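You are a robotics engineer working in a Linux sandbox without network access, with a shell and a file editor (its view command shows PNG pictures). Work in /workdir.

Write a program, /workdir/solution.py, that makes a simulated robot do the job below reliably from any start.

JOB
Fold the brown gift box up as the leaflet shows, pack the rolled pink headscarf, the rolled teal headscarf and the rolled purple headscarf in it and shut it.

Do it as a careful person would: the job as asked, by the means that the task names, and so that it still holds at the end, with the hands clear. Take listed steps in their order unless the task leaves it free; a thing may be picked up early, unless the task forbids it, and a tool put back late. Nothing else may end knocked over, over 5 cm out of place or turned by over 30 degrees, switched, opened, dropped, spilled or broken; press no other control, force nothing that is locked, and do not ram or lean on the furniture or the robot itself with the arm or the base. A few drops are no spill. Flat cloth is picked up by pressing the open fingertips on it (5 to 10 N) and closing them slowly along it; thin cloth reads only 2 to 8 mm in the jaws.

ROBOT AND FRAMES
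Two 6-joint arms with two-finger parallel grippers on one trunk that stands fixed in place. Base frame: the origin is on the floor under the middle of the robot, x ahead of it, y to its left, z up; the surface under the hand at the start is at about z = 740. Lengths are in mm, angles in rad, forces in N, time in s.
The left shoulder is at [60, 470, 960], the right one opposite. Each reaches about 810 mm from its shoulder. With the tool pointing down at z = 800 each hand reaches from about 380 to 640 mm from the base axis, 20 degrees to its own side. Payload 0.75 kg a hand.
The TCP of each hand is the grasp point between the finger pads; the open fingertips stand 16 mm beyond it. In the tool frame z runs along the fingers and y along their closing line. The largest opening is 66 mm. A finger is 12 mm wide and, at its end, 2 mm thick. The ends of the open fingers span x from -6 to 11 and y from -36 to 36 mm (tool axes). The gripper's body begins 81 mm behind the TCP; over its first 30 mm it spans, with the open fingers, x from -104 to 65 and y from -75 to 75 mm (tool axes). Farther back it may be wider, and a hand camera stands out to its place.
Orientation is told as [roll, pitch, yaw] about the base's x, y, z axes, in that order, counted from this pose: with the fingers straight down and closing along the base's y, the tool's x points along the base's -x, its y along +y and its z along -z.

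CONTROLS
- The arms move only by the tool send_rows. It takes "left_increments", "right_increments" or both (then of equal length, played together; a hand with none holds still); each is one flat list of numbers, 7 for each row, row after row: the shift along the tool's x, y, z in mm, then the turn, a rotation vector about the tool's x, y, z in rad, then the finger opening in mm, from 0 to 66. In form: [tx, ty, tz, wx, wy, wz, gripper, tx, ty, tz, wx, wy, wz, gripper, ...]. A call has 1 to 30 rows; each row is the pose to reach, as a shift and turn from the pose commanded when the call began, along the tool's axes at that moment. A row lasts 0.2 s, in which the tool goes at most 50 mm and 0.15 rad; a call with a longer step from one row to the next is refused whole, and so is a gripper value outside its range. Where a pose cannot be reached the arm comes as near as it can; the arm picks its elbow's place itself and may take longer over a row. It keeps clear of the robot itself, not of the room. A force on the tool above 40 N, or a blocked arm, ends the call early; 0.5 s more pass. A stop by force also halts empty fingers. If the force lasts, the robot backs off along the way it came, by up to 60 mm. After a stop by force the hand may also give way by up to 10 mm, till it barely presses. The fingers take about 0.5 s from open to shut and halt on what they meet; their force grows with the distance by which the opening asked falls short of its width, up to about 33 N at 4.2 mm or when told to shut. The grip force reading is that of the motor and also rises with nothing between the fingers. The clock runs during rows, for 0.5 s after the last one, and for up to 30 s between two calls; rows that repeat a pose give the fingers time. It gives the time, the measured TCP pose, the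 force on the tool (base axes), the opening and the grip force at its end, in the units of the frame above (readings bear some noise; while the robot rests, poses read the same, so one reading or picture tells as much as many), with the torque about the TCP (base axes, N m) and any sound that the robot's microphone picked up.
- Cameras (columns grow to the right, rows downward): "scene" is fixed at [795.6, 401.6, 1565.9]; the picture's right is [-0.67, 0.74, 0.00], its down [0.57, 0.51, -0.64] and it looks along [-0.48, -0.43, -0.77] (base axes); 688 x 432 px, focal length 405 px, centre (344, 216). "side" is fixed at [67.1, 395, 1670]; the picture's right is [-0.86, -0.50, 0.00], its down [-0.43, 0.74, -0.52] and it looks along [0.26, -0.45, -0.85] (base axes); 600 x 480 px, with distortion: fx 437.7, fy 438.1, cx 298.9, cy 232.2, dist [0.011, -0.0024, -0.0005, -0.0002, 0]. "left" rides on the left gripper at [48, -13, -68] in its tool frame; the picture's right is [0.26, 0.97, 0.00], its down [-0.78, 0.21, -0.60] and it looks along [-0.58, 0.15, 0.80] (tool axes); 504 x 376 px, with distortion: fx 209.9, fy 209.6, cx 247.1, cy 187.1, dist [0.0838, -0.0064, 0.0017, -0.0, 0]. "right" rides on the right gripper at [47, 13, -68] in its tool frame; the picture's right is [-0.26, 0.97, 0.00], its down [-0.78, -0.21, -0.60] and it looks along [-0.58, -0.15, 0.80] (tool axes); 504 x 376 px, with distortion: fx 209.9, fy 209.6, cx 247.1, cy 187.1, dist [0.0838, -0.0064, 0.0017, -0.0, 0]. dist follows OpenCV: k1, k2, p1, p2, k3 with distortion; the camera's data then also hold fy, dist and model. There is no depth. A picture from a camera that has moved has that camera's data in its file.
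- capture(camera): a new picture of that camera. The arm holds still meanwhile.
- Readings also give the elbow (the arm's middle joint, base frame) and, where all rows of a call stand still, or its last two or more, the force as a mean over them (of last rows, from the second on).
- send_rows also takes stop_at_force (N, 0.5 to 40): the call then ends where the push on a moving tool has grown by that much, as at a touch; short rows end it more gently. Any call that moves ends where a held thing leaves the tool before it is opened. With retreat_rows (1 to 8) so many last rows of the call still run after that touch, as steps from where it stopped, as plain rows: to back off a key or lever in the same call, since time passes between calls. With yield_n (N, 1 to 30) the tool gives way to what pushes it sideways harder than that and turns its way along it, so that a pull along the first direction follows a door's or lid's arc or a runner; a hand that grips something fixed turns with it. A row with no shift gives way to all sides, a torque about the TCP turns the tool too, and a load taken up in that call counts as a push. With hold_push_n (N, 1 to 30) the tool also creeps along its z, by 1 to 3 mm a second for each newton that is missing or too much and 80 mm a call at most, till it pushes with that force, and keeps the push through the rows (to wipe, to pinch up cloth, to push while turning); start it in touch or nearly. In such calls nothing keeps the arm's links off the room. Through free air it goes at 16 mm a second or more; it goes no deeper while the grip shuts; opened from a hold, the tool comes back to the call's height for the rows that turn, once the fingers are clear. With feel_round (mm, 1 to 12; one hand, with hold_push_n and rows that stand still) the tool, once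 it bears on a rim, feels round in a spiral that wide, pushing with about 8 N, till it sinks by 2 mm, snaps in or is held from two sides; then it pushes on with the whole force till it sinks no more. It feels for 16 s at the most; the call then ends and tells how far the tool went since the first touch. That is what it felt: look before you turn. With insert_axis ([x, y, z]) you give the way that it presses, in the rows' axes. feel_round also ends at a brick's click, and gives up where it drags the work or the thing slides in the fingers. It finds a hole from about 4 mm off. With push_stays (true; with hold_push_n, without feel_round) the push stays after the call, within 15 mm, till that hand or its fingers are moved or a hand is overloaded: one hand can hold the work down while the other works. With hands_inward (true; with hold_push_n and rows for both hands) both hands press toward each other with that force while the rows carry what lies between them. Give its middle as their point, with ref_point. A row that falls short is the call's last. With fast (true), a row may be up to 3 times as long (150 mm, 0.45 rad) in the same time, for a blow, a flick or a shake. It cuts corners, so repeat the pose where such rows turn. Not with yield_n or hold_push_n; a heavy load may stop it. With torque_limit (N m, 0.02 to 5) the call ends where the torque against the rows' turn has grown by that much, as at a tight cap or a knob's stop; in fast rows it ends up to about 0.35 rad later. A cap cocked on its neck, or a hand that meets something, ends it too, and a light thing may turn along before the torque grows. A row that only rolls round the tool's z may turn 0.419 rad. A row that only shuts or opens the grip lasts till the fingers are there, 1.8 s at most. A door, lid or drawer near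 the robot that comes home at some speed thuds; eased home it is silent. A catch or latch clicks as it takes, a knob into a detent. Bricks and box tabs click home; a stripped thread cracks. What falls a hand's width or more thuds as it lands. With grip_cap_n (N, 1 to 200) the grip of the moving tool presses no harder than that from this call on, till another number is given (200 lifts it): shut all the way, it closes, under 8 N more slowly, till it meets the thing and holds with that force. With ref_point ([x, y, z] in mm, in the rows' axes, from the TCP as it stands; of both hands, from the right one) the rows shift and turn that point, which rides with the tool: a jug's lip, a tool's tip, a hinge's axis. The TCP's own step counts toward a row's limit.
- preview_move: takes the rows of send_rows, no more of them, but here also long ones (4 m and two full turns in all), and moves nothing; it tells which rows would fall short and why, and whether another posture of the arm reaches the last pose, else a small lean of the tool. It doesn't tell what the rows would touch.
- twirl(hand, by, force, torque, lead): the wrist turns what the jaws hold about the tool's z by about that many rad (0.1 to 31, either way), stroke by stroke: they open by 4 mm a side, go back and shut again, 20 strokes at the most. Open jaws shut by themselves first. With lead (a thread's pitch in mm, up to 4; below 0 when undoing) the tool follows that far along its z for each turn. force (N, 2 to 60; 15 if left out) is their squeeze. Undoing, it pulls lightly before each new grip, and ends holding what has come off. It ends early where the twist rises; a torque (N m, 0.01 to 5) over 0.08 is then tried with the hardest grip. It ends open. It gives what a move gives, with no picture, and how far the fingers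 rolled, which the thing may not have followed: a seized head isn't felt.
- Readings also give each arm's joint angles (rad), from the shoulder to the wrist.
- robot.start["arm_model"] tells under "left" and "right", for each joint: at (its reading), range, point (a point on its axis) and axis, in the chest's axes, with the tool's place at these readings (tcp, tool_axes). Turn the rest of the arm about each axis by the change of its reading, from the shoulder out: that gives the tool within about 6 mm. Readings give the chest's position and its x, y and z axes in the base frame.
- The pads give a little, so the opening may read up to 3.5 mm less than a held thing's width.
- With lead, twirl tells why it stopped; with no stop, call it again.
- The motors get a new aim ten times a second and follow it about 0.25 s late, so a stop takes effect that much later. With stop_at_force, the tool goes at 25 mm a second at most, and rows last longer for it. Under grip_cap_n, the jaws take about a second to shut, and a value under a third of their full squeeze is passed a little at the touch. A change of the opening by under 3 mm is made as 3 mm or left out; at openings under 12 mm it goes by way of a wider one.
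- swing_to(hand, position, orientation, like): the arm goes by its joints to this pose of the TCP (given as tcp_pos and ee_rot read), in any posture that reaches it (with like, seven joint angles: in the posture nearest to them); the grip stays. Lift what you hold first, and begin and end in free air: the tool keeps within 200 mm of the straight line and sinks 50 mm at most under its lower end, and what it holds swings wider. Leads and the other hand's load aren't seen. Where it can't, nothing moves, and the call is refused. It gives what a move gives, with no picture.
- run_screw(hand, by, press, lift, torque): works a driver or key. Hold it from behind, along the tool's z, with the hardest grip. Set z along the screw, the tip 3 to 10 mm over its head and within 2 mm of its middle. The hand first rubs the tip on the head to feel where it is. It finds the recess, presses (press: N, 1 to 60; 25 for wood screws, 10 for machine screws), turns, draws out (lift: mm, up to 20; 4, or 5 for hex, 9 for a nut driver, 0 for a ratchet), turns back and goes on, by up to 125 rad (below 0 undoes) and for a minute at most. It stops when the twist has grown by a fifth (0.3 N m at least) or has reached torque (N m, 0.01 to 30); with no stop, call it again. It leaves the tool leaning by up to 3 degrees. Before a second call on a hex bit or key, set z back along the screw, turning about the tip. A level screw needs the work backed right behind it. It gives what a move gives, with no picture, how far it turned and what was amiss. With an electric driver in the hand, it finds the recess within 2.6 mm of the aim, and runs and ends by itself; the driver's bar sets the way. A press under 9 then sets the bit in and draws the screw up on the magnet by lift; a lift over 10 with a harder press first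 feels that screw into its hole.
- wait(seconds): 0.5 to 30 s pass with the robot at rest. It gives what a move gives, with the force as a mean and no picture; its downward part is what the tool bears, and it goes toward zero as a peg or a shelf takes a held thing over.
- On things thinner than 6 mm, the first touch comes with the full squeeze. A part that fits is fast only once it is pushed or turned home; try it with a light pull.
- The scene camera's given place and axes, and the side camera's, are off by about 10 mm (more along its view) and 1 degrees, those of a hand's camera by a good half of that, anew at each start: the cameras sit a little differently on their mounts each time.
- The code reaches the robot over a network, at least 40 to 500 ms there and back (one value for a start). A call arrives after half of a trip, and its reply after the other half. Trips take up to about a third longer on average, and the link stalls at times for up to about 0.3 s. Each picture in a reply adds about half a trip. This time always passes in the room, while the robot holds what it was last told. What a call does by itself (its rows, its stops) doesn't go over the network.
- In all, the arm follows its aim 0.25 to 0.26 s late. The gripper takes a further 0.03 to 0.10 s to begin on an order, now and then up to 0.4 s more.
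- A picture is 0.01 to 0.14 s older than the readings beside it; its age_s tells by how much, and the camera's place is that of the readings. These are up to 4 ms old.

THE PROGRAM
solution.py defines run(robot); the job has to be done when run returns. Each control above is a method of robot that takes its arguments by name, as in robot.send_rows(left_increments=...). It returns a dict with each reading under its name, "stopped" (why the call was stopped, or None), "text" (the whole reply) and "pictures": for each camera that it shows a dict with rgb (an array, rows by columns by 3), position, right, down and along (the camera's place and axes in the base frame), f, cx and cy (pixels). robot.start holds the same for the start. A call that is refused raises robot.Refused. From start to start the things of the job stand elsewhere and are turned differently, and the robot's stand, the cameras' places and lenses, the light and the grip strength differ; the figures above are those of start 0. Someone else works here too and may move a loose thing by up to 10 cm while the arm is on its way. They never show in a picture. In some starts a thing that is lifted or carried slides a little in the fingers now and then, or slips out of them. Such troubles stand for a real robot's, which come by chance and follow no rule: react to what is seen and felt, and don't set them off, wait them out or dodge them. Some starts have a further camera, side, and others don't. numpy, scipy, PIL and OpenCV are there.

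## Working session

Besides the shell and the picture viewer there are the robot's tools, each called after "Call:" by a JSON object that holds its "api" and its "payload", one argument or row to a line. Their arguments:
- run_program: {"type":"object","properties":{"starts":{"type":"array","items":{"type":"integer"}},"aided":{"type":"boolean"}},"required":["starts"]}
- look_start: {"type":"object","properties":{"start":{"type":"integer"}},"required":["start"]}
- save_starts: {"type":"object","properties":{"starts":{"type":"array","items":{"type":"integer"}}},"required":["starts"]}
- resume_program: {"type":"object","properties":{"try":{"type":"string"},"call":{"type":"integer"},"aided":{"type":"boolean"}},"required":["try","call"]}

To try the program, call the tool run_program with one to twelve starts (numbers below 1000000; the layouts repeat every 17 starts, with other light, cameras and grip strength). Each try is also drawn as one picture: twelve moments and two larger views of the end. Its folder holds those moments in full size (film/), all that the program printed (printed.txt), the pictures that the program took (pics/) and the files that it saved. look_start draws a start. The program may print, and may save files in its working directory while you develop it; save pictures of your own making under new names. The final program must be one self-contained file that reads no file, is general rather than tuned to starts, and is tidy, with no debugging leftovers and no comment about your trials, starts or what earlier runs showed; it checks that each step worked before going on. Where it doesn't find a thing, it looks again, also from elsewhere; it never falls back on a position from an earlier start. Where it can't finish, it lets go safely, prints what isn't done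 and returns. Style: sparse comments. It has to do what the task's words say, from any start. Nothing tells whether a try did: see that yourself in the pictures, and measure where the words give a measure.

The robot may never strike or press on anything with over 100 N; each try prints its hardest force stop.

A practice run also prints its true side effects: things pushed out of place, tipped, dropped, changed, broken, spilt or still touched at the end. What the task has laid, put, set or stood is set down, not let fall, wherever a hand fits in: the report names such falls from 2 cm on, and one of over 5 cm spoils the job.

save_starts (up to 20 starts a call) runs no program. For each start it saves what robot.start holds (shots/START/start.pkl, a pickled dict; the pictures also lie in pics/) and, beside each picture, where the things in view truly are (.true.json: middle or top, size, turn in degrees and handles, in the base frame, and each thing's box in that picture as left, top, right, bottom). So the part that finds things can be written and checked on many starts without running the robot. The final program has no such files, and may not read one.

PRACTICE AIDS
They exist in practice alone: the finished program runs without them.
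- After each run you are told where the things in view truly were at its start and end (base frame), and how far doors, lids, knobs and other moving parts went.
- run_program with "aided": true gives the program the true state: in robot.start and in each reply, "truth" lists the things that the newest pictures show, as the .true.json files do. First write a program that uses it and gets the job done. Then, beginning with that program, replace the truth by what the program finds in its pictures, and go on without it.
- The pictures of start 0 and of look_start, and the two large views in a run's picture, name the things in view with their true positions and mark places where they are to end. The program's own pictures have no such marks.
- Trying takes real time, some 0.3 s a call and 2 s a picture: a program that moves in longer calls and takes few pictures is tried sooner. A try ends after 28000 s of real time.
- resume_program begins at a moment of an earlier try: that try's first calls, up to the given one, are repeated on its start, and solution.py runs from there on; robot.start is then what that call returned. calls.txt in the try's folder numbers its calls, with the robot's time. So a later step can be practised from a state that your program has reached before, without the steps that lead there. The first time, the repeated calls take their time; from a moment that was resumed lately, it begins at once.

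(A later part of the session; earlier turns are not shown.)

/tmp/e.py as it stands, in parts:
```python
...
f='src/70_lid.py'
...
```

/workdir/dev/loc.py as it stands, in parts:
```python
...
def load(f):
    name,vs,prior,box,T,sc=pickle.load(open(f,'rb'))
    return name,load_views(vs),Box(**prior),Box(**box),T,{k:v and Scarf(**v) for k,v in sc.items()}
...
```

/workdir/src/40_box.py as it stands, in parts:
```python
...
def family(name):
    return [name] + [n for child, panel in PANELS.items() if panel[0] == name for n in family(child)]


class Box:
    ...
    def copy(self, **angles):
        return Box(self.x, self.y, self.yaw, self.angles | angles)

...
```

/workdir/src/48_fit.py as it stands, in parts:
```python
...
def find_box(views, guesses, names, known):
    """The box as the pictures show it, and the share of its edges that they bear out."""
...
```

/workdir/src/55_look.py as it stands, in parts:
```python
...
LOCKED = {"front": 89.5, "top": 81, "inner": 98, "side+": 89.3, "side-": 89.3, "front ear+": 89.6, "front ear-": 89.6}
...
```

Call:
{"api": "resume_program", "payload": {
  "try": "069_start74",
  "call": 1217,
  "aided": true
}}

```text
start 74: the program ran to its end; ended at 3045 s after 488 calls; force stops 0; side effects: none; picture: runs/071_start74/film.png
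truly, at the start (base frame, mm): brown gift box middle [347.0, -21.0, 741.0], turned 36.0 degrees; rolled pink headscarf middle [308.0, 334.0, 752.0], turned -133.0 degrees; brown gift box inside top [346.0, -20.0, 743.0], turned 36.0 degrees; rolled teal headscarf middle [433.0, -248.0, 752.0], turned -76.0 degrees; rolled purple headscarf middle [351.0, -356.0, 752.0], turned -145.0 degrees; brown gift box back wall middle [292.0, 57.0, 741.0], turned to -0.0 degrees (shut 90.0, open 0.0); brown gift box right back ear middle [390.0, 126.0, 741.0], turned to 0.0 degrees (shut 90.0, open 0.0); brown gift box right side middle [446.0, 49.0, 741.0], turned to 0.0 degrees (shut 90.0, open 0.0); brown gift box lid middle [239.0, 130.0, 741.0], turned to -0.0 degrees (shut 90.0, open 0.0); brown gift box right lid wing middle [327.0, 197.0, 741.0], turned to 0.0 degrees (shut 90.0, open 0.0); brown gift box left back ear middle [194.0, -14.0, 741.0], turned to 0.0 degrees (shut 90.0, open 0.0); brown gift box front wall middle [403.0, -99.0, 741.0], turned to -0.0 degrees (shut 90.0, open 0.0); brown gift box right front ear middle [502.0, -30.0, 741.0], turned to -0.0 degrees (shut 90.0, open 0.0); brown gift box left side middle [249.0, -92.0, 741.0], turned to 0.0 degrees (shut 90.0, open 0.0); brown gift box left lid wing middle [148.0, 68.0, 741.0], turned to 0.0 degrees (shut 90.0, open 0.0); brown gift box lid flap middle [189.0, 200.0, 741.0], turned to 0.0 degrees (shut 90.0, open 0.0)
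truly, at the end (base frame, mm): brown gift box middle [376.0, -78.0, 741.0], turned -4.0 degrees; rolled pink headscarf middle [327.0, -69.0, 755.0], turned 176.0 degrees; brown gift box inside top [376.0, -76.0, 743.0], turned -4.0 degrees; rolled teal headscarf middle [429.0, -67.0, 755.0], turned 176.0 degrees; rolled purple headscarf middle [381.0, -60.0, 755.0], turned 177.0 degrees; brown gift box wall top middle [370.0, -146.0, 790.0], turned to 89.8 degrees (shut 90.0, open 0.0); brown gift box front wall middle [370.0, -149.0, 766.0], turned to 89.4 degrees (shut 90.0, open 0.0); brown gift box inner wall middle [371.0, -142.0, 766.0], turned to 89.3 degrees (shut 90.0, open 0.0); brown gift box lid flap middle [371.0, -138.0, 767.0], turned to 85.8 degrees (shut 90.0, open 0.0); brown gift box lid middle [376.0, -71.0, 788.0], turned to 93.9 degrees (shut 90.0, open 0.0); brown gift box left side middle [279.0, -71.0, 766.0], turned to 89.8 degrees (shut 90.0, open 0.0); brown gift box left lid wing middle [284.0, -66.0, 770.0], turned to 90.5 degrees (shut 90.0, open 0.0); brown gift box right lid wing middle [468.0, -80.0, 770.0], turned to 89.5 degrees (shut 90.0, open 0.0); brown gift box right side middle [472.0, -85.0, 766.0], turned to 89.8 degrees (shut 90.0, open 0.0); brown gift box left back ear middle [311.0, -4.0, 766.0], turned to 89.4 degrees (shut 90.0, open 0.0); brown gift box back wall middle [381.0, -5.0, 766.0], turned to 87.4 degrees (shut 90.0, open 0.0)
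truly, parts that move: brown gift box back wall turns from 90 (shut) to 0 (open) degrees: -0 at the start, -0 to 90.5 on the way, 87.4 at the end; brown gift box right back ear turns from 90 (shut) to 0 (open) degrees: 0 at the start, 0 to 90.1 on the way, 89.4 at the end; brown gift box right side turns from 90 (shut) to 0 (open) degrees: 0 at the start, 0 to 89.8 on the way, 89.8 at the end; brown gift box lid turns from 90 (shut) to 0 (open) degrees: -0 at the start, -0 to 95.3 on the way, 93.9 at the end; brown gift box right lid wing turns from 90 (shut) to 0 (open) degrees: 0 at the start, 0 to 90.5 on the way, 89.5 at the end; brown gift box left back ear turns from 90 (shut) to 0 (open) degrees: 0 at the start, 0 to 90.1 on the way, 89.4 at the end; brown gift box front wall turns from 90 (shut) to 0 (open) degrees: -0 at the start, -0 to 90.6 on the way, 89.4 at the end; brown gift box right front ear turns from 90 (shut) to 0 (open) degrees: -0 at the start, -0 to 89.9 on the way, 89.6 at the end
```

```bash
cd /workdir; cut -c1-200 runs/071_start74/dbg.txt
```

```text
  1225 there 28 0.87 [384.0, -64.0] -5.0  {}
  1228 grasp pink right [0, 0, -1] w41.1/0 g12 F[0.8 1.  4.9] [388.0, -63.0] -5.0  {}
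  1232 carried w41.1/0 g12 F[ 3.2  3.9 -0.9] [388.0, -63.0] -5.0  {}
  1239 put w41.1/0 g12 F[-0.1  0.8  2. ] [387.0, -65.0] -4.0  {}
pink [-48.1  -3.7  18.5]
  1254 there 30 0.91 [383.0, -65.0] -4.0  {}
  1257 grasp teal right [0, 0, 1] w41.4/0 g12 F[-4.2 -2.3  3.1] [383.0, -65.0] -4.0  {}
  1262 carried w41.4/0 g13 F[0.3 1.3 0.7] [384.0, -65.0] -4.0  {}
  1267 put w41.4/0 g12 F[-1.1 -2.1  3. ] [383.0, -66.0] -4.0  {'back': 32.9}
teal [56.1 -7.8 18.5]
  1279 there 30 0.70 [387.0, -65.0] -5.0  {}
  1282 grasp purple right [0, 0, 1] w41.4/0 g12 F[-1.2 -2.8  2.6] [387.0, -65.0] -5.0  {}
  1287 carried w41.4/0 g12 F[ 0.1  0.4 -0.2] [387.0, -65.0] -5.0  {}
  1291 put w41.4/0 g12 F[ 0.  -0.5  2.9] [387.0, -66.0] -5.0  {}
purple [ -1.  -11.   18.5]
  1313 over 3.3 w51.9/52 g0 F[-3.7  7.8  4.9] d[-0.6  0.2] H[ 1.7 -2.6 23.7] [387.0, -66.0] -5.0  {'top': 82.2, 'inner': 96.9, 'back': 90.5, 'lid': 59.4, 'back ear+': 90.1, 'back ear-': 90.1}
 L1330 lid 3v 0.60 [ 3.  -1.6  0.2] {'back': 49, 'lid': 30, 'flap': 50}  err [-0.5  1.2  0.5] 
  1342 there 30 0.88 [387.0, -66.0] -5.0  {}
  1345 grasp pink right [0, 7, -1] w42.9/0 g12 F[0.4 1.1 8.9] [390.0, -66.0] -5.0  {}
  1349 carried w41.8/0 g13 F[ 2.5  4.6 -0.4] [386.0, -67.0] -6.0  {'back': 47.0}
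  1356 put w41.8/0 g13 F[ 0.2 -2.2  4.6] [386.0, -67.0] -6.0  {}
  1372 there 30 0.93 [381.0, -66.0] -5.0  {}
  1375 grasp teal right [0, 0, -1] w41.4/0 g12 F[-0.2 -1.4  5.1] [382.0, -66.0] -5.0  {}
  1380 carried w41.4/0 g12 F[-2.7 -3.8 -0.2] [381.0, -67.0] -5.0  {}
  1384 put w41.4/0 g11 F[ 0.  -0.1  1.6] [383.0, -67.0] -5.0  {}
  1399 there 30 0.66 [388.0, -67.0] -6.0  {}
  1402 grasp purple right [0, 0, -1] w41.4/0 g12 F[-1.5 -4.6  4.7] [389.0, -66.0] -5.0  {'lid': 30.0}
  1407 carried w41.4/0 g12 F[-2.1 -4.1  0.1] [387.0, -68.0] -5.0  {}
  1414 put w41.4/0 g12 F[-1.4 -2.4 11.6] [387.0, -68.0] -5.0  {}
  1433 there 30 0.93 [387.0, -68.0] -5.0  {'back': 45.9}
  1436 grasp pink right [-12, 0, -1] w41.4/0 g12 F[ 0.1 -0.5  7.8] [387.0, -68.0] -5.0  {}
  1440 carried w41.4/0 g12 F[ 1.8  2.5 -1.2] [385.0, -69.0] -5.0  {}
  1447 put w41.4/0 g11 F[0.5 1.  1.4] [385.0, -69.0] -5.0  {}
  confirm 1458 0.02 [ 0. -4.  0.]
  1461 close 10 (0, 1) [ 0.  -0.7 -0.7] (0, -1) w0.0/0 g24 F[ 1.5 -1.7 21.3] [385.0, -69.0] -5.0  {}
  1469 over 2.6 w52.1/52 g0 F[ 3.2 -2.3  0.2] d[-6.2  3.6] H[ 0.2 -1.  16.3] [383.0, -72.0] -5.0  {'top': 89.9, 'inner': 89.2, 'back': 90.4, 'lid': 55.9, 'back ear+': 89.9, 'back ear-': 89.9}
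 L1478 lid 2v 0.56 [  2.6 -10.4   0.1] {'back': 91, 'lid': 53, 'flap': 49}  err [-0.5  1.1  0.3] {'top': (81, 90), 'inner': (98, 89), 'back ear+': (84, 90), 'back ear-': (84, 90)}
  1485 bent w0.0/0 g26 F[ 0.3 -2.6  2.8] d[-7.5 -5.5] H[0.3 1.2 0.4] [378.0, -79.0] -5.0  {'flap': 98.6, 'back': 84.1, 'lid': 61.2, 'back ear-': 89.1, 'back ear+': 89.1}
  1491 stuck L[-2.6  5.7 22.3] m11.7 w0.0/0 g26 F[ 2.1 -2.9 -4.1] d[0.6 0.2] H[-2.6  5.7 22.3] [378.0, -79.0] -5.0  {'lid': 68.7}
  1495 bent more w0.0/0 g26 F[ 0.1 -3.1 -3.1] d[0.2 0.1] H[0.  2.5 3.5] [377.0, -76.0] -5.0  {'flap': 108.8, 'back': 86.1, 'lid': 63.8}
  1502 lowered L[-1.6  4.4 22.4] m8.6 w0.0/0 g25 F[-0.9 -5.1 -5.6] d[ 2.  -0.7] H[-1.6  4.4 22.4] [378.0, -76.0] -5.0  {'flap': 109.8, 'back': 84.9, 'lid': 73.2}
 L1511 lid 2v 0.56 [ 1.9  8.8 -0. ] {'back': 87, 'lid': 94, 'flap': 92}  err [-0.2  0.9  0.3] {'top': (81, 90), 'inner': (98, 89), 'flap': (92, 84), 'back ear+': (84, 89), 'back ear-': (84, 89)}
  1518 pressed m6.6 w62.7/63 g0 F[-1.1  1.1  0.3] [376.0, -68.0] -5.0  {}
 L1532 lid 3v 0.59 [-0.9 -1.9  0.1] {'back': 81, 'lid': 93, 'flap': 88}  err [-1.2 -1.3  0.1] {'top': (81, 90), 'inner': (98, 89), 'back': (81, 88), 'back ear+': (84, 89), 'back ear-': (84, 89)}
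  1538 close 10 (0, 1) [ 0.  -0.7 -0.7] (0, -1) w0.0/0 g25 F[-0.8 -2.3 15.8] [376.0, -68.0] -5.0  {}
  1545 over 2.6 w52.1/52 g0 F[-2.1  3.   0.5] d[0.3 0.2] H[-1.5 -2.5 15.9] [376.0, -68.0] -5.0  {'back': 88.5, 'flap': 85.8, 'lid': 94.0}
 L1554 lid 2v 0.55 [ 0.3  0.3 -0.1] {'back': 89, 'lid': 91, 'flap': 88}  err [-0.5  0.7  0.3] {'top': (81, 90), 'inner': (98, 89), 'back ear+': (83, 89), 'back ear-': (82, 89)}
  1559 pressed m2.6 w63.1/63 g0 F[-1.1  1.4  1. ] [376.0, -70.0] -5.0  {}
 L1573 lid 3v 0.60 [-1.1 -3.4 -0. ] {'back': 80, 'lid': 93, 'flap': 88}  err [-1.2 -2.4  0.3] {'top': (81, 90), 'inner': (98, 89), 'back': (80, 88), 'back ear+': (84, 89), 'back ear-': (84, 89)}
  1581 close 9 (0, 1) [ 0.  -0.7 -0.7] (0, -1) w0.0/0 g26 F[0.5 0.7 1.4] [376.0, -69.0] -5.0  {}
  1588 over 1.3 w52.1/52 g0 F[-2.5  3.1  0.6] d[-5.1  0.6] H[ 0.  -0.3  0.2] [376.0, -75.0] -5.0  {}
 L1597 lid 2v 0.56 [ 6.2 -2.3  0.5] {'back': 87, 'lid': 93, 'flap': 88, 'back ear-': 79}  err [-0.4  1.1  0.4] {'top': (81, 90), 'inner': (98, 89), 'back ear+': (84, 89), 'back ear-': (79, 89)}
  1603 pressed m3.0 w63.1/63 g0 F[-0.4  1.1  1.6] [376.0, -75.0] -5.0  {}
 L1617 lid 3v 0.57 [-0.9 -2.3 -0.1] {'back': 81, 'lid': 93, 'flap': 88, 'back ear-': 84}  err [-1.  -1.1  0.3] {'top': (81, 90), 'inner': (98, 89), 'back': (81, 88), 'back ear+': (84, 89), 'back ear-'
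  1624 close 8 (0, 1) [-0.3  0.6  0.7] (0, 1) w0.0/0 g26 F[-1.5 -0.9 19.9] [376.0, -75.0] -5.0  {}
  1631 over 2.7 w52.4/52 g0 F[-1.9  3.4  0.5] d[-0.   0.5] H[-2.1 -2.3 20.5] [376.0, -75.0] -5.0  {}
 L1640 lid 2v 0.56 [ 0.5 -0.1  0.2] {'back': 88, 'lid': 93, 'flap': 88, 'wing-': 101}  err [-0.3  0.8  0.3] {'top': (81, 90), 'inner': (98, 89), 'back ear+': (84, 89), 'back ear-': (83, 89), 'wing-': 
  1646 pressed m1.9 w63.4/63 g0 F[-0.8 -0.1  1.2] [375.0, -77.0] -5.0  {}
 L1660 lid 3v 0.58 [-0.6 -2.3 -0.2] {'back': 81, 'lid': 93, 'flap': 88}  err [-0.5 -1.5  0.2] {'top': (81, 90), 'inner': (98, 89), 'back': (81, 87), 'back ear+': (84, 89), 'wing-': (101, 90)}
  1668 close 6 (0, 1) [ 0.  -0.7 -0.7] (0, 1) w0.0/0 g26 F[0.3 0.7 1.5] [376.0, -75.0] -4.0  {}
  1675 over 2.3 w51.5/52 g0 F[-1.8  2.3  1. ] d[-6.7  2.3] H[ 0.2 -1.2  0.1] [375.0, -77.0] -4.0  {}
 L1684 lid 2v 0.55 [ 7.9 -1.1  0.5] {'back': 88, 'lid': 92, 'flap': 88}  err [0.  0.7 0.4] {'top': (81, 90), 'inner': (98, 89), 'back ear+': (84, 89), 'back ear-': (82, 89), 'wing-': (102, 90)}
  1689 pressed m1.4 w62.5/63 g0 F[-0.3  0.   0.9] [376.0, -78.0] -4.0  {}
 L1703 lid 3v 0.65 [-0.7 -1.1 -0.1] {'back': 87, 'lid': 91, 'flap': 88}  err [-0.6 -0.2  0.2] {'top': (81, 90), 'inner': (98, 89), 'back ear+': (84, 89), 'back ear-': (84, 89), 'wing-': (102, 90)}
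```

```bash
cd /workdir; cat dev/show.py; cat dev/loc.py | head -50; python3 dev/show.py 071_start74/loc1573.pkl 2>&1 | tail -3
```

```text
import sys; sys.path.insert(0,'/workdir/dev')
from loc import *
ims=[]
for f in sys.argv[1:]:
    name,vs,prior,box,T,sc=load('/workdir/runs/'+f); own=[v for v in vs if v.hand]
    ims+=[draw(v,[(box,(255,0,0))]) for v in own]+[np.zeros((376,504,3),np.uint8)]*(3-len(own))
sheet(ims,3,0.9)
import sys; sys.path.insert(0,'/workdir/dev')
from data import *
def load(f):
    name,vs,prior,box,T,sc=pickle.load(open(f,'rb'))
    return name,load_views(vs),Box(**prior),Box(**box),T,{k:v and Scarf(**v) for k,v in sc.items()}
def draw(v,boxes,scale=1):
    im=cv2.resize(v.rgb,None,fx=scale,fy=scale,interpolation=cv2.INTER_CUBIC).copy()
    for box,col in boxes:
        for n,(R,t) in box.frames().items(): poly(im,v,np.array([(x,y,1.5) for x,y in PANELS[n][3]])@R.T+t,col)
    return im
if __name__=='__main__':
    ims=[]
    for f in sys.argv[1:]:
        name,vs,prior,box,T,sc=load('/workdir/runs/'+f); own=[v for v in vs if v.hand]
        ims+=[v.rgb for v in own]+[np.zeros((376,504,3),np.uint8)]*(3-len(own))
    sheet(ims,3,0.8)
```

```bash
cd /workdir; cat > dev/t_shut.py <<'E'
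import sys,glob,builtins; sys.path.insert(0,'/workdir/dev')
from loc import *
import multiprocessing as mp
print=builtins.print
def one(f):
    name,vs,prior,box,T,sc=load(f)
    if name!='lid' or box.angles['back']+box.angles['lid']<140: return None
    seen=prior.copy(back=89,lid=91,flap=88) if prior.angles['back']==50 else prior
    got,share=find_box(vs,[prior,seen],family('back'),LOCKED)
    a=got.angles; b=box.angles
    return f"{f.split('runs/')[1]} {len(vs)}v prior {prior.angles['back']+prior.angles['lid']:.0f} true {b['back']:.0f}+{b['lid']:.0f}={b['back']+b['lid']:.0f} got {a['back']:.0f}+{a['lid']:.0f}={a['back']+a['lid']:.0f} flap {a['flap']:.0f}/{b['flap']:.0f} sh {share:.2f} dy {got.y-box.y:.1f}"
fs=[f for p in sys.argv[1:] for f in sorted(glob.glob(f'/workdir/runs/{p}/loc1*.pkl'))]
with mp.Pool(2) as P:
    for o in P.imap(one,fs):
        if o: print(o,flush=True)
E
time python3 dev/t_shut.py '071*' '070*' '069*' '060*' '055*'
```

```text
071_start74/loc1478.pkl 2v prior 154 true 90+54=144 got 91+53=144 flap 49/47 sh 0.56 dy 1.1
071_start74/loc1511.pkl 2v prior 168 true 88+95=183 got 87+94=181 flap 92/84 sh 0.56 dy 0.9
071_start74/loc1532.pkl 3v prior 102 true 88+95=183 got 81+93=173 flap 88/84 sh 0.59 dy -1.3
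071_start74/loc1554.pkl 2v prior 173 true 88+94=182 got 89+91=180 flap 88/86 sh 0.55 dy 0.7
071_start74/loc1573.pkl 3v prior 102 true 88+94=182 got 80+93=173 flap 88/86 sh 0.60 dy -2.4
071_start74/loc1597.pkl 2v prior 173 true 88+94=182 got 88+93=181 flap 88/86 sh 0.55 dy 1.1
071_start74/loc1617.pkl 3v prior 102 true 88+94=182 got 81+93=174 flap 88/86 sh 0.57 dy -1.1
071_start74/loc1640.pkl 2v prior 174 true 87+94=181 got 88+92=180 flap 88/86 sh 0.56 dy 0.7
071_start74/loc1660.pkl 3v prior 102 true 87+94=181 got 81+93=174 flap 88/86 sh 0.58 dy -1.5
071_start74/loc1684.pkl 2v prior 174 true 87+94=181 got 88+92=180 flap 88/86 sh 0.55 dy 0.7
071_start74/loc1703.pkl 3v prior 102 true 87+94=181 got 87+91=178 flap 88/86 sh 0.65 dy -0.2
070_start74/loc1246.pkl 2v prior 154 true 90+63=153 got 91+62=153 flap 43/42 sh 0.58 dy 1.0
070_start74/loc1265.pkl 2v prior 168 true 87+90=177 got 88+88=175 flap 91/89 sh 0.55 dy 0.7
070_start74/loc1286.pkl 3v prior 102 true 87+93=181 got 87+91=177 flap 88/86 sh 0.64 dy -0.2
069_start74/loc1278.pkl 2v prior 154 true 90+65=156 got 90+64=155 flap 42/42 sh 0.65 dy 1.0
069_start74/loc1312.pkl 2v prior 168 true 88+95=183 got 89+92=181 flap 92/85 sh 0.52 dy 0.1
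069_start74/loc1331.pkl 3v prior 102 true 88+95=183 got 80+93=173 flap 88/84 sh 0.60 dy -1.5
069_start74/loc1355.pkl 2v prior 173 true 88+95=183 got 87+92=179 flap 88/84 sh 0.54 dy 1.2
069_start74/loc1374.pkl 3v prior 102 true 88+95=183 got 86+91=177 flap 50/84 sh 0.62 dy -1.1
069_start82/loc1282.pkl 2v prior 154 true 90+60=150 got 90+60=150 flap 41/42 sh 0.52 dy 0.9
069_start82/loc1305.pkl 2v prior 168 true 87+86=173 got 86+87=173 flap 91/91 sh 0.55 dy 0.9
069_start82/loc1326.pkl 3v prior 102 true 87+91=179 got 87+90=177 flap 50/88 sh 0.63 dy 1.4
060_start44/loc1127.pkl 2v prior 154 true 90+63=153 got 91+62=153 flap 47/48 sh 0.61 dy 1.3
060_start44/loc1147.pkl 2v prior 168 true 87+87=174 got 87+86=173 flap 89/91 sh 0.57 dy 0.2
060_start44/loc1167.pkl 3v prior 102 true 87+94=181 got 87+89=176 flap 88/86 sh 0.63 dy -1.0
060_start47/loc1159.pkl 2v prior 154 true 90+63=154 got 91+63=153 flap 42/42 sh 0.61 dy -0.3
060_start47/loc1181.pkl 2v prior 168 true 87+94=181 got 87+91=179 flap 92/86 sh 0.55 dy -0.6
060_start47/loc1200.pkl 3v prior 102 true 88+95=182 got 87+89=176 flap 50/85 sh 0.62 dy -1.0
060_start49/loc1104.pkl 2v prior 154 true 90+64=154 got 91+63=154 flap 44/44 sh 0.59 dy 1.5
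060_start49/loc1129.pkl 2v prior 168 true 88+95=183 got 87+90=176 flap 92/84 sh 0.52 dy 1.7
060_start49/loc1148.pkl 3v prior 102 true 88+95=183 got 87+90=176 flap 50/84 sh 0.63 dy 0.1
060_start50/loc1354.pkl 2v prior 154 true 90+63=154 got 91+63=153 flap 40/42 sh 0.59 dy 1.9
060_start50/loc1376.pkl 2v prior 168 true 87+90=177 got 87+89=175 flap 92/89 sh 0.57 dy 1.0
060_start50/loc1397.pkl 3v prior 102 true 87+94=181 got 87+89=176 flap 50/86 sh 0.62 dy -0.3
060_start51/loc1254.pkl 2v prior 154 true 90+64=154 got 91+63=153 flap 44/42 sh 0.61 dy 0.4
060_start51/loc1278.pkl 2v prior 168 true 88+95=182 got 86+92=178 flap 92/85 sh 0.54 dy 1.2
060_start51/loc1297.pkl 3v prior 102 true 88+95=182 got 87+89=176 flap 88/85 sh 0.64 dy -0.1
060_start52/loc1017.pkl 2v prior 168 true 90+72=163 got 90+73=163 flap 84/95 sh 0.61 dy 0.6
060_start52/loc1062.pkl 2v prior 154 true 90+63=153 got 89+65=154 flap 54/56 sh 0.58 dy 1.3
060_start52/loc1085.pkl 2v prior 168 true 88+95=183 got 87+91=178 flap 92/83 sh 0.52 dy 1.2
060_start52/loc1105.pkl 3v prior 102 true 88+95=183 got 87+89=176 flap 48/83 sh 0.61 dy -0.3
055_start19/loc1047.pkl 2v prior 154 true 90+62=152 got 90+62=152 flap 42/43 sh 0.59 dy 1.5
055_start19/loc1070.pkl 2v prior 168 true 87+92=180 got 87+89=176 flap 92/87 sh 0.54 dy 0.7
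055_start19/loc1089.pkl 3v prior 102 true 87+93=180 got 87+89=176 flap 50/87 sh 0.63 dy 1.2
055_start22/loc1139.pkl 2v prior 154 true 90+63=154 got 90+63=154 flap 41/43 sh 0.60 dy 0.5
055_start22/loc1160.pkl 2v prior 168 true 88+95=183 got 86+89=175 flap 92/85 sh 0.52 dy -0.2
055_start22/loc1179.pkl 3v prior 102 true 88+95=183 got 86+90=176 flap 50/85 sh 0.60 dy -1.7
055_start26/loc1355.pkl 2v prior 154 true 90+63=154 got 91+62=153 flap 39/37 sh 0.63 dy -0.0
055_start26/loc1379.pkl 2v prior 168 true 88+95=183 got 87+92=179 flap 91/84 sh 0.56 dy 0.5
055_start26/loc1398.pkl 3v prior 102 true 88+95=183 got 87+89=176 flap 88/84 sh 0.61 dy 0.2
055_start28/loc1127.pkl 2v prior 154 true 90+62=152 got 91+61=152 flap 41/41 sh 0.56 dy 1.7
055_start28/loc1148.pkl 2v prior 168 true 87+86=173 got 87+85=173 flap 91/91 sh 0.60 dy 1.4
055_start28/loc1168.pkl 3v prior 102 true 88+94=182 got 86+90=176 flap 50/86 sh 0.62 dy -0.2
055_start29/loc1518.pkl 2v prior 154 true 90+62=153 got 90+62=152 flap 44/46 sh 0.57 dy 1.1
055_start29/loc1538.pkl 2v prior 168 true 87+86=173 got 87+85=172 flap 104/91 sh 0.55 dy 1.2
055_start29/loc1558.pkl 3v prior 102 true 87+93=180 got 81+96=177 flap 50/87 sh 0.65 dy -0.8
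055_start31/loc1348.pkl 2v prior 154 true 90+61=152 got 90+61=151 flap 41/42 sh 0.57 dy 1.1
055_start31/loc1372.pkl 2v prior 168 true 88+95=183 got 88+93=180 flap 92/84 sh 0.53 dy 1.1
055_start31/loc1391.pkl 3v prior 102 true 88+95=183 got 87+89=176 flap 50/84 sh 0.61 dy 0.7
real	1m31.357s
user	2m57.607s
sys	0m0.678s
```

View /tmp/m.png

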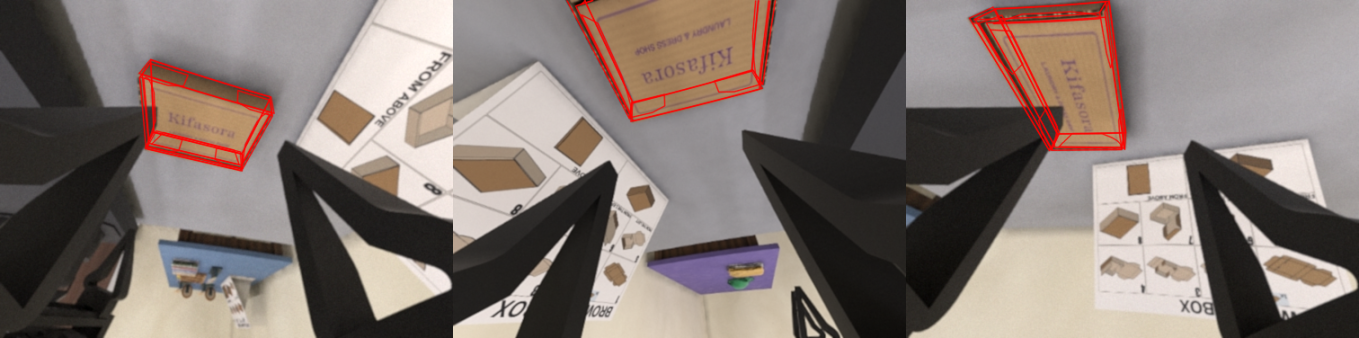

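```bash
cd /workdir; ls; ls src backup; cat src/90_job.py
```

```text
__pycache__
backup
build.sh
dev
go.sh
pics
runs
shots
solution.py
src
start0
tab.py
backup:
final_058.py
final_061.py
final_067.py
src_042
src_044
src_047
src_050
src_054
src_055
src_058
src_060
src_067

src:
10_kin.py
20_rig.py
30_view.py
40_box.py
45_room.py
47_find.py
48_fit.py
50_moves.py
55_look.py
60_fold.py
70_lid.py
80_pack.py
90_job.py


# ---------------------------------------------------------------- the job

@dataclass
class Step:
    title: str
    panel: str
    plan: Callable
    act: Callable
    done: Callable
    zone: tuple
    enough: float
    wish: tuple = (396, -25)

    def area(self, box):
        """Points on the piece of table that the hands work over."""
        x0, x1, y0, y1 = self.zone
        return box.at(np.array(list(product(np.linspace(x0, x1, 9), np.linspace(y0, y1, 9), (0,)))))


class Job(Packer):
    def steps(self):
        def crease(title, name, top, least, *where, plan=self.plan_sweep, act=self.sweep):
            return Step(title, name, lambda: plan(name, top), lambda: act(name, top), lambda: self.rest(name) > least, *where)

        def ear(title, name, zone):
            return crease(title, name, 158, 68, zone, 3, plan=self.plan_ear, act=self.ear)

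        def scarf(name):
            return Step(f"packing the {name} headscarf", "base", None, lambda: self.pack(name), lambda: self.packed(name), None, 0)

        angle = lambda name: self.box.angles[name]
        return [
            crease("raising the far side", "side+", 151, 76, (-40, 185, -70, 70), 6, (370, -25)),
            crease("raising the near side", "side-", 151, 76, (-185, 40, -70, 70), 6),
            ear("folding in the far front ear", "front ear+", (-40, 125, -150, 20)),
            ear("folding in the far back ear", "back ear+", (-40, 125, -20, 150)),
            ear("folding in the near front ear", "front ear-", (-165, 40, -150, 20)),
            ear("folding in the near back ear", "back ear-", (-165, 40, -20, 150)),
            crease("creasing the wall top", "top", 108, 45, (-70, 70, -240, 0), -4),
            Step("rolling the front wall in", "front", self.plan_roll, self.roll,
                 lambda: self.locked, (-70, 70, -290, 50), 2),
            crease("folding in the far wing", "wing+", 176, 80, (-40, 172, 160, 240), 6, (385, -60)),
            crease("folding in the near wing", "wing-", 176, 80, (-175, 40, 160, 240), 6, (396, -60)),
            crease("creasing the flap", "flap", 98, 36, (-70, 70, 150, 350), 6, (390, -60)),
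            Step("raising the back wall", "lid", self.plan_back, self.raise_back, lambda: self.rest("back") > 28,
                 (-150, 130, -180, 430), 7, (380, -60)),
            *map(scarf, HUES),
            Step("shutting the lid", "lid", None, self.shut, lambda: angle("back") > 80 and self.rest("back") > 174, None, 0),
        ]

    def borne(self, step, box):
        """Whether the table lies under the base, and under the fingers that are to take a panel up."""
        points = box.points(["base", step.panel])
        return self.on_table(points[points[:, 2] < TABLE + 9] - (10, 0, 0))

    def rim_free(self, name, box):
        if "side" not in name and "wing" not in name:
            return True
        crease = Crease(box, name)
        rim = np.array([crease.at(crease.width, 0, 0.6 * side * min(crease.half, 50)) for side in (-1, 1)])
        return any(p[0] > 234 and self.leaflet_gap(p[None] + 30 * crease.out) > 0 for p in rim)

    def merit(self, step, box):
        """How well a step can be done with the box in some place, if the scarves are out of the way."""
        known, self.box, self.scarves = (self.box, self.scarves), box, {}
        try:
            return step.plan()[0] - 10 * (not self.borne(step, box))
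        except Failed:
            return -20
        finally:
            self.box, self.scarves = known

    def best_place(self, step):
        places = []
        for x, y, yaw in product(range(272, 441, 6), range(-145, 176, 20), range(-24, 25, 4)):
            cost = np.linalg.norm((x - step.wish[0], 0.35 * (y - step.wish[1]), 2.5 * yaw))
            places.append((cost + 0.1 * np.hypot(x - self.box.x, y - self.box.y), x, y, rad(yaw)))
        tried = []
        for cost, *place in sorted(places):
            box = Box(*place, self.box.angles)
            if (self.rim_free(step.panel, box) and self.leaflet_gap(box.points()) > 6 and self.borne(step, box)
                    and all(np.linalg.norm((place - vec(b.x, b.y, b.yaw)) * (1, 0.35, 140)) > 7 + len(tried) / 2 for _, b in tried)):
                tried.append((self.merit(step, box) - cost / 60, box))
                if tried[-1][0] > step.enough + 1 or len(tried) > 24:
                    break
        return max(tried, key=lambda t: t[0], default=(-20, None))

    def clear(self, points):
        """Moves the scarves that lie near the points out of all the steps' way."""
        near = cKDTree(points[:, :2])
        for name, scarf in self.scarves.items():
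            if scarf and near.query(scarf.points()[:, :2])[0].min() < 22:
                later = [s.area(Box(*s.wish, 0)) for s in self.steps() if s.zone and not s.done()]
                self.set_aside(name, np.vstack([points] + later))

    def place(self, step):
        """Drags the box to where both hands have room for a step."""
        for name in HUES:
            if not self.scarves[name]:
                self.attempt("looking round", partial(self.seek, name))
        for attempt in range(3):
            merit = self.merit(step, self.box)
            if merit >= step.enough - attempt:
                break
            better, target = self.best_place(step)
            if better < merit + 0.5 + attempt:
                break
            track = self.track(target)
            self.clear(np.vstack([b.points() for b in track[::3] + track[-1:]]))
            self.drag(track, self.standing())
            self.locate("base")
        self.clear(step.area(self.box))

    def attempt(self, title, act):
        try:
            act()
            return True
        except (Failed, self.robot.Refused, ValueError, cv2.error) as trouble:
            print(f"{title}: {trouble}")
            self.withdraw()
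            return False

    def insist(self, title, act):
        if not any(self.attempt(title, act) for _ in range(3)):
            raise Failed(f"{title} failed")

    def work(self, step):
        def act():
            if step.plan:
                self.place(step)
            step.act()

        for attempt in range(12):
            self.setbacks = attempt
            self.attempt(step.title, act)
            self.insist("looking at the box", lambda: self.locate(step.panel))
            if step.done():
                return
        raise Failed(f"{step.title} failed")


def run(robot):
    job = Job(robot)
    steps = job.steps()
    try:
        job.insist("looking at the table", job.survey)
        while steps:
            job.work(steps[0])
            del steps[0]
        print("The box is folded, packed and shut.")
    except Failed as trouble:
        print(f"Stopped, as {trouble}. Not done: {', '.join(step.title for step in steps)}.")
    job.withdraw()
    for hand in job.hands:
        job.attempt("taking the hands away", lambda: job.park(hand))
```

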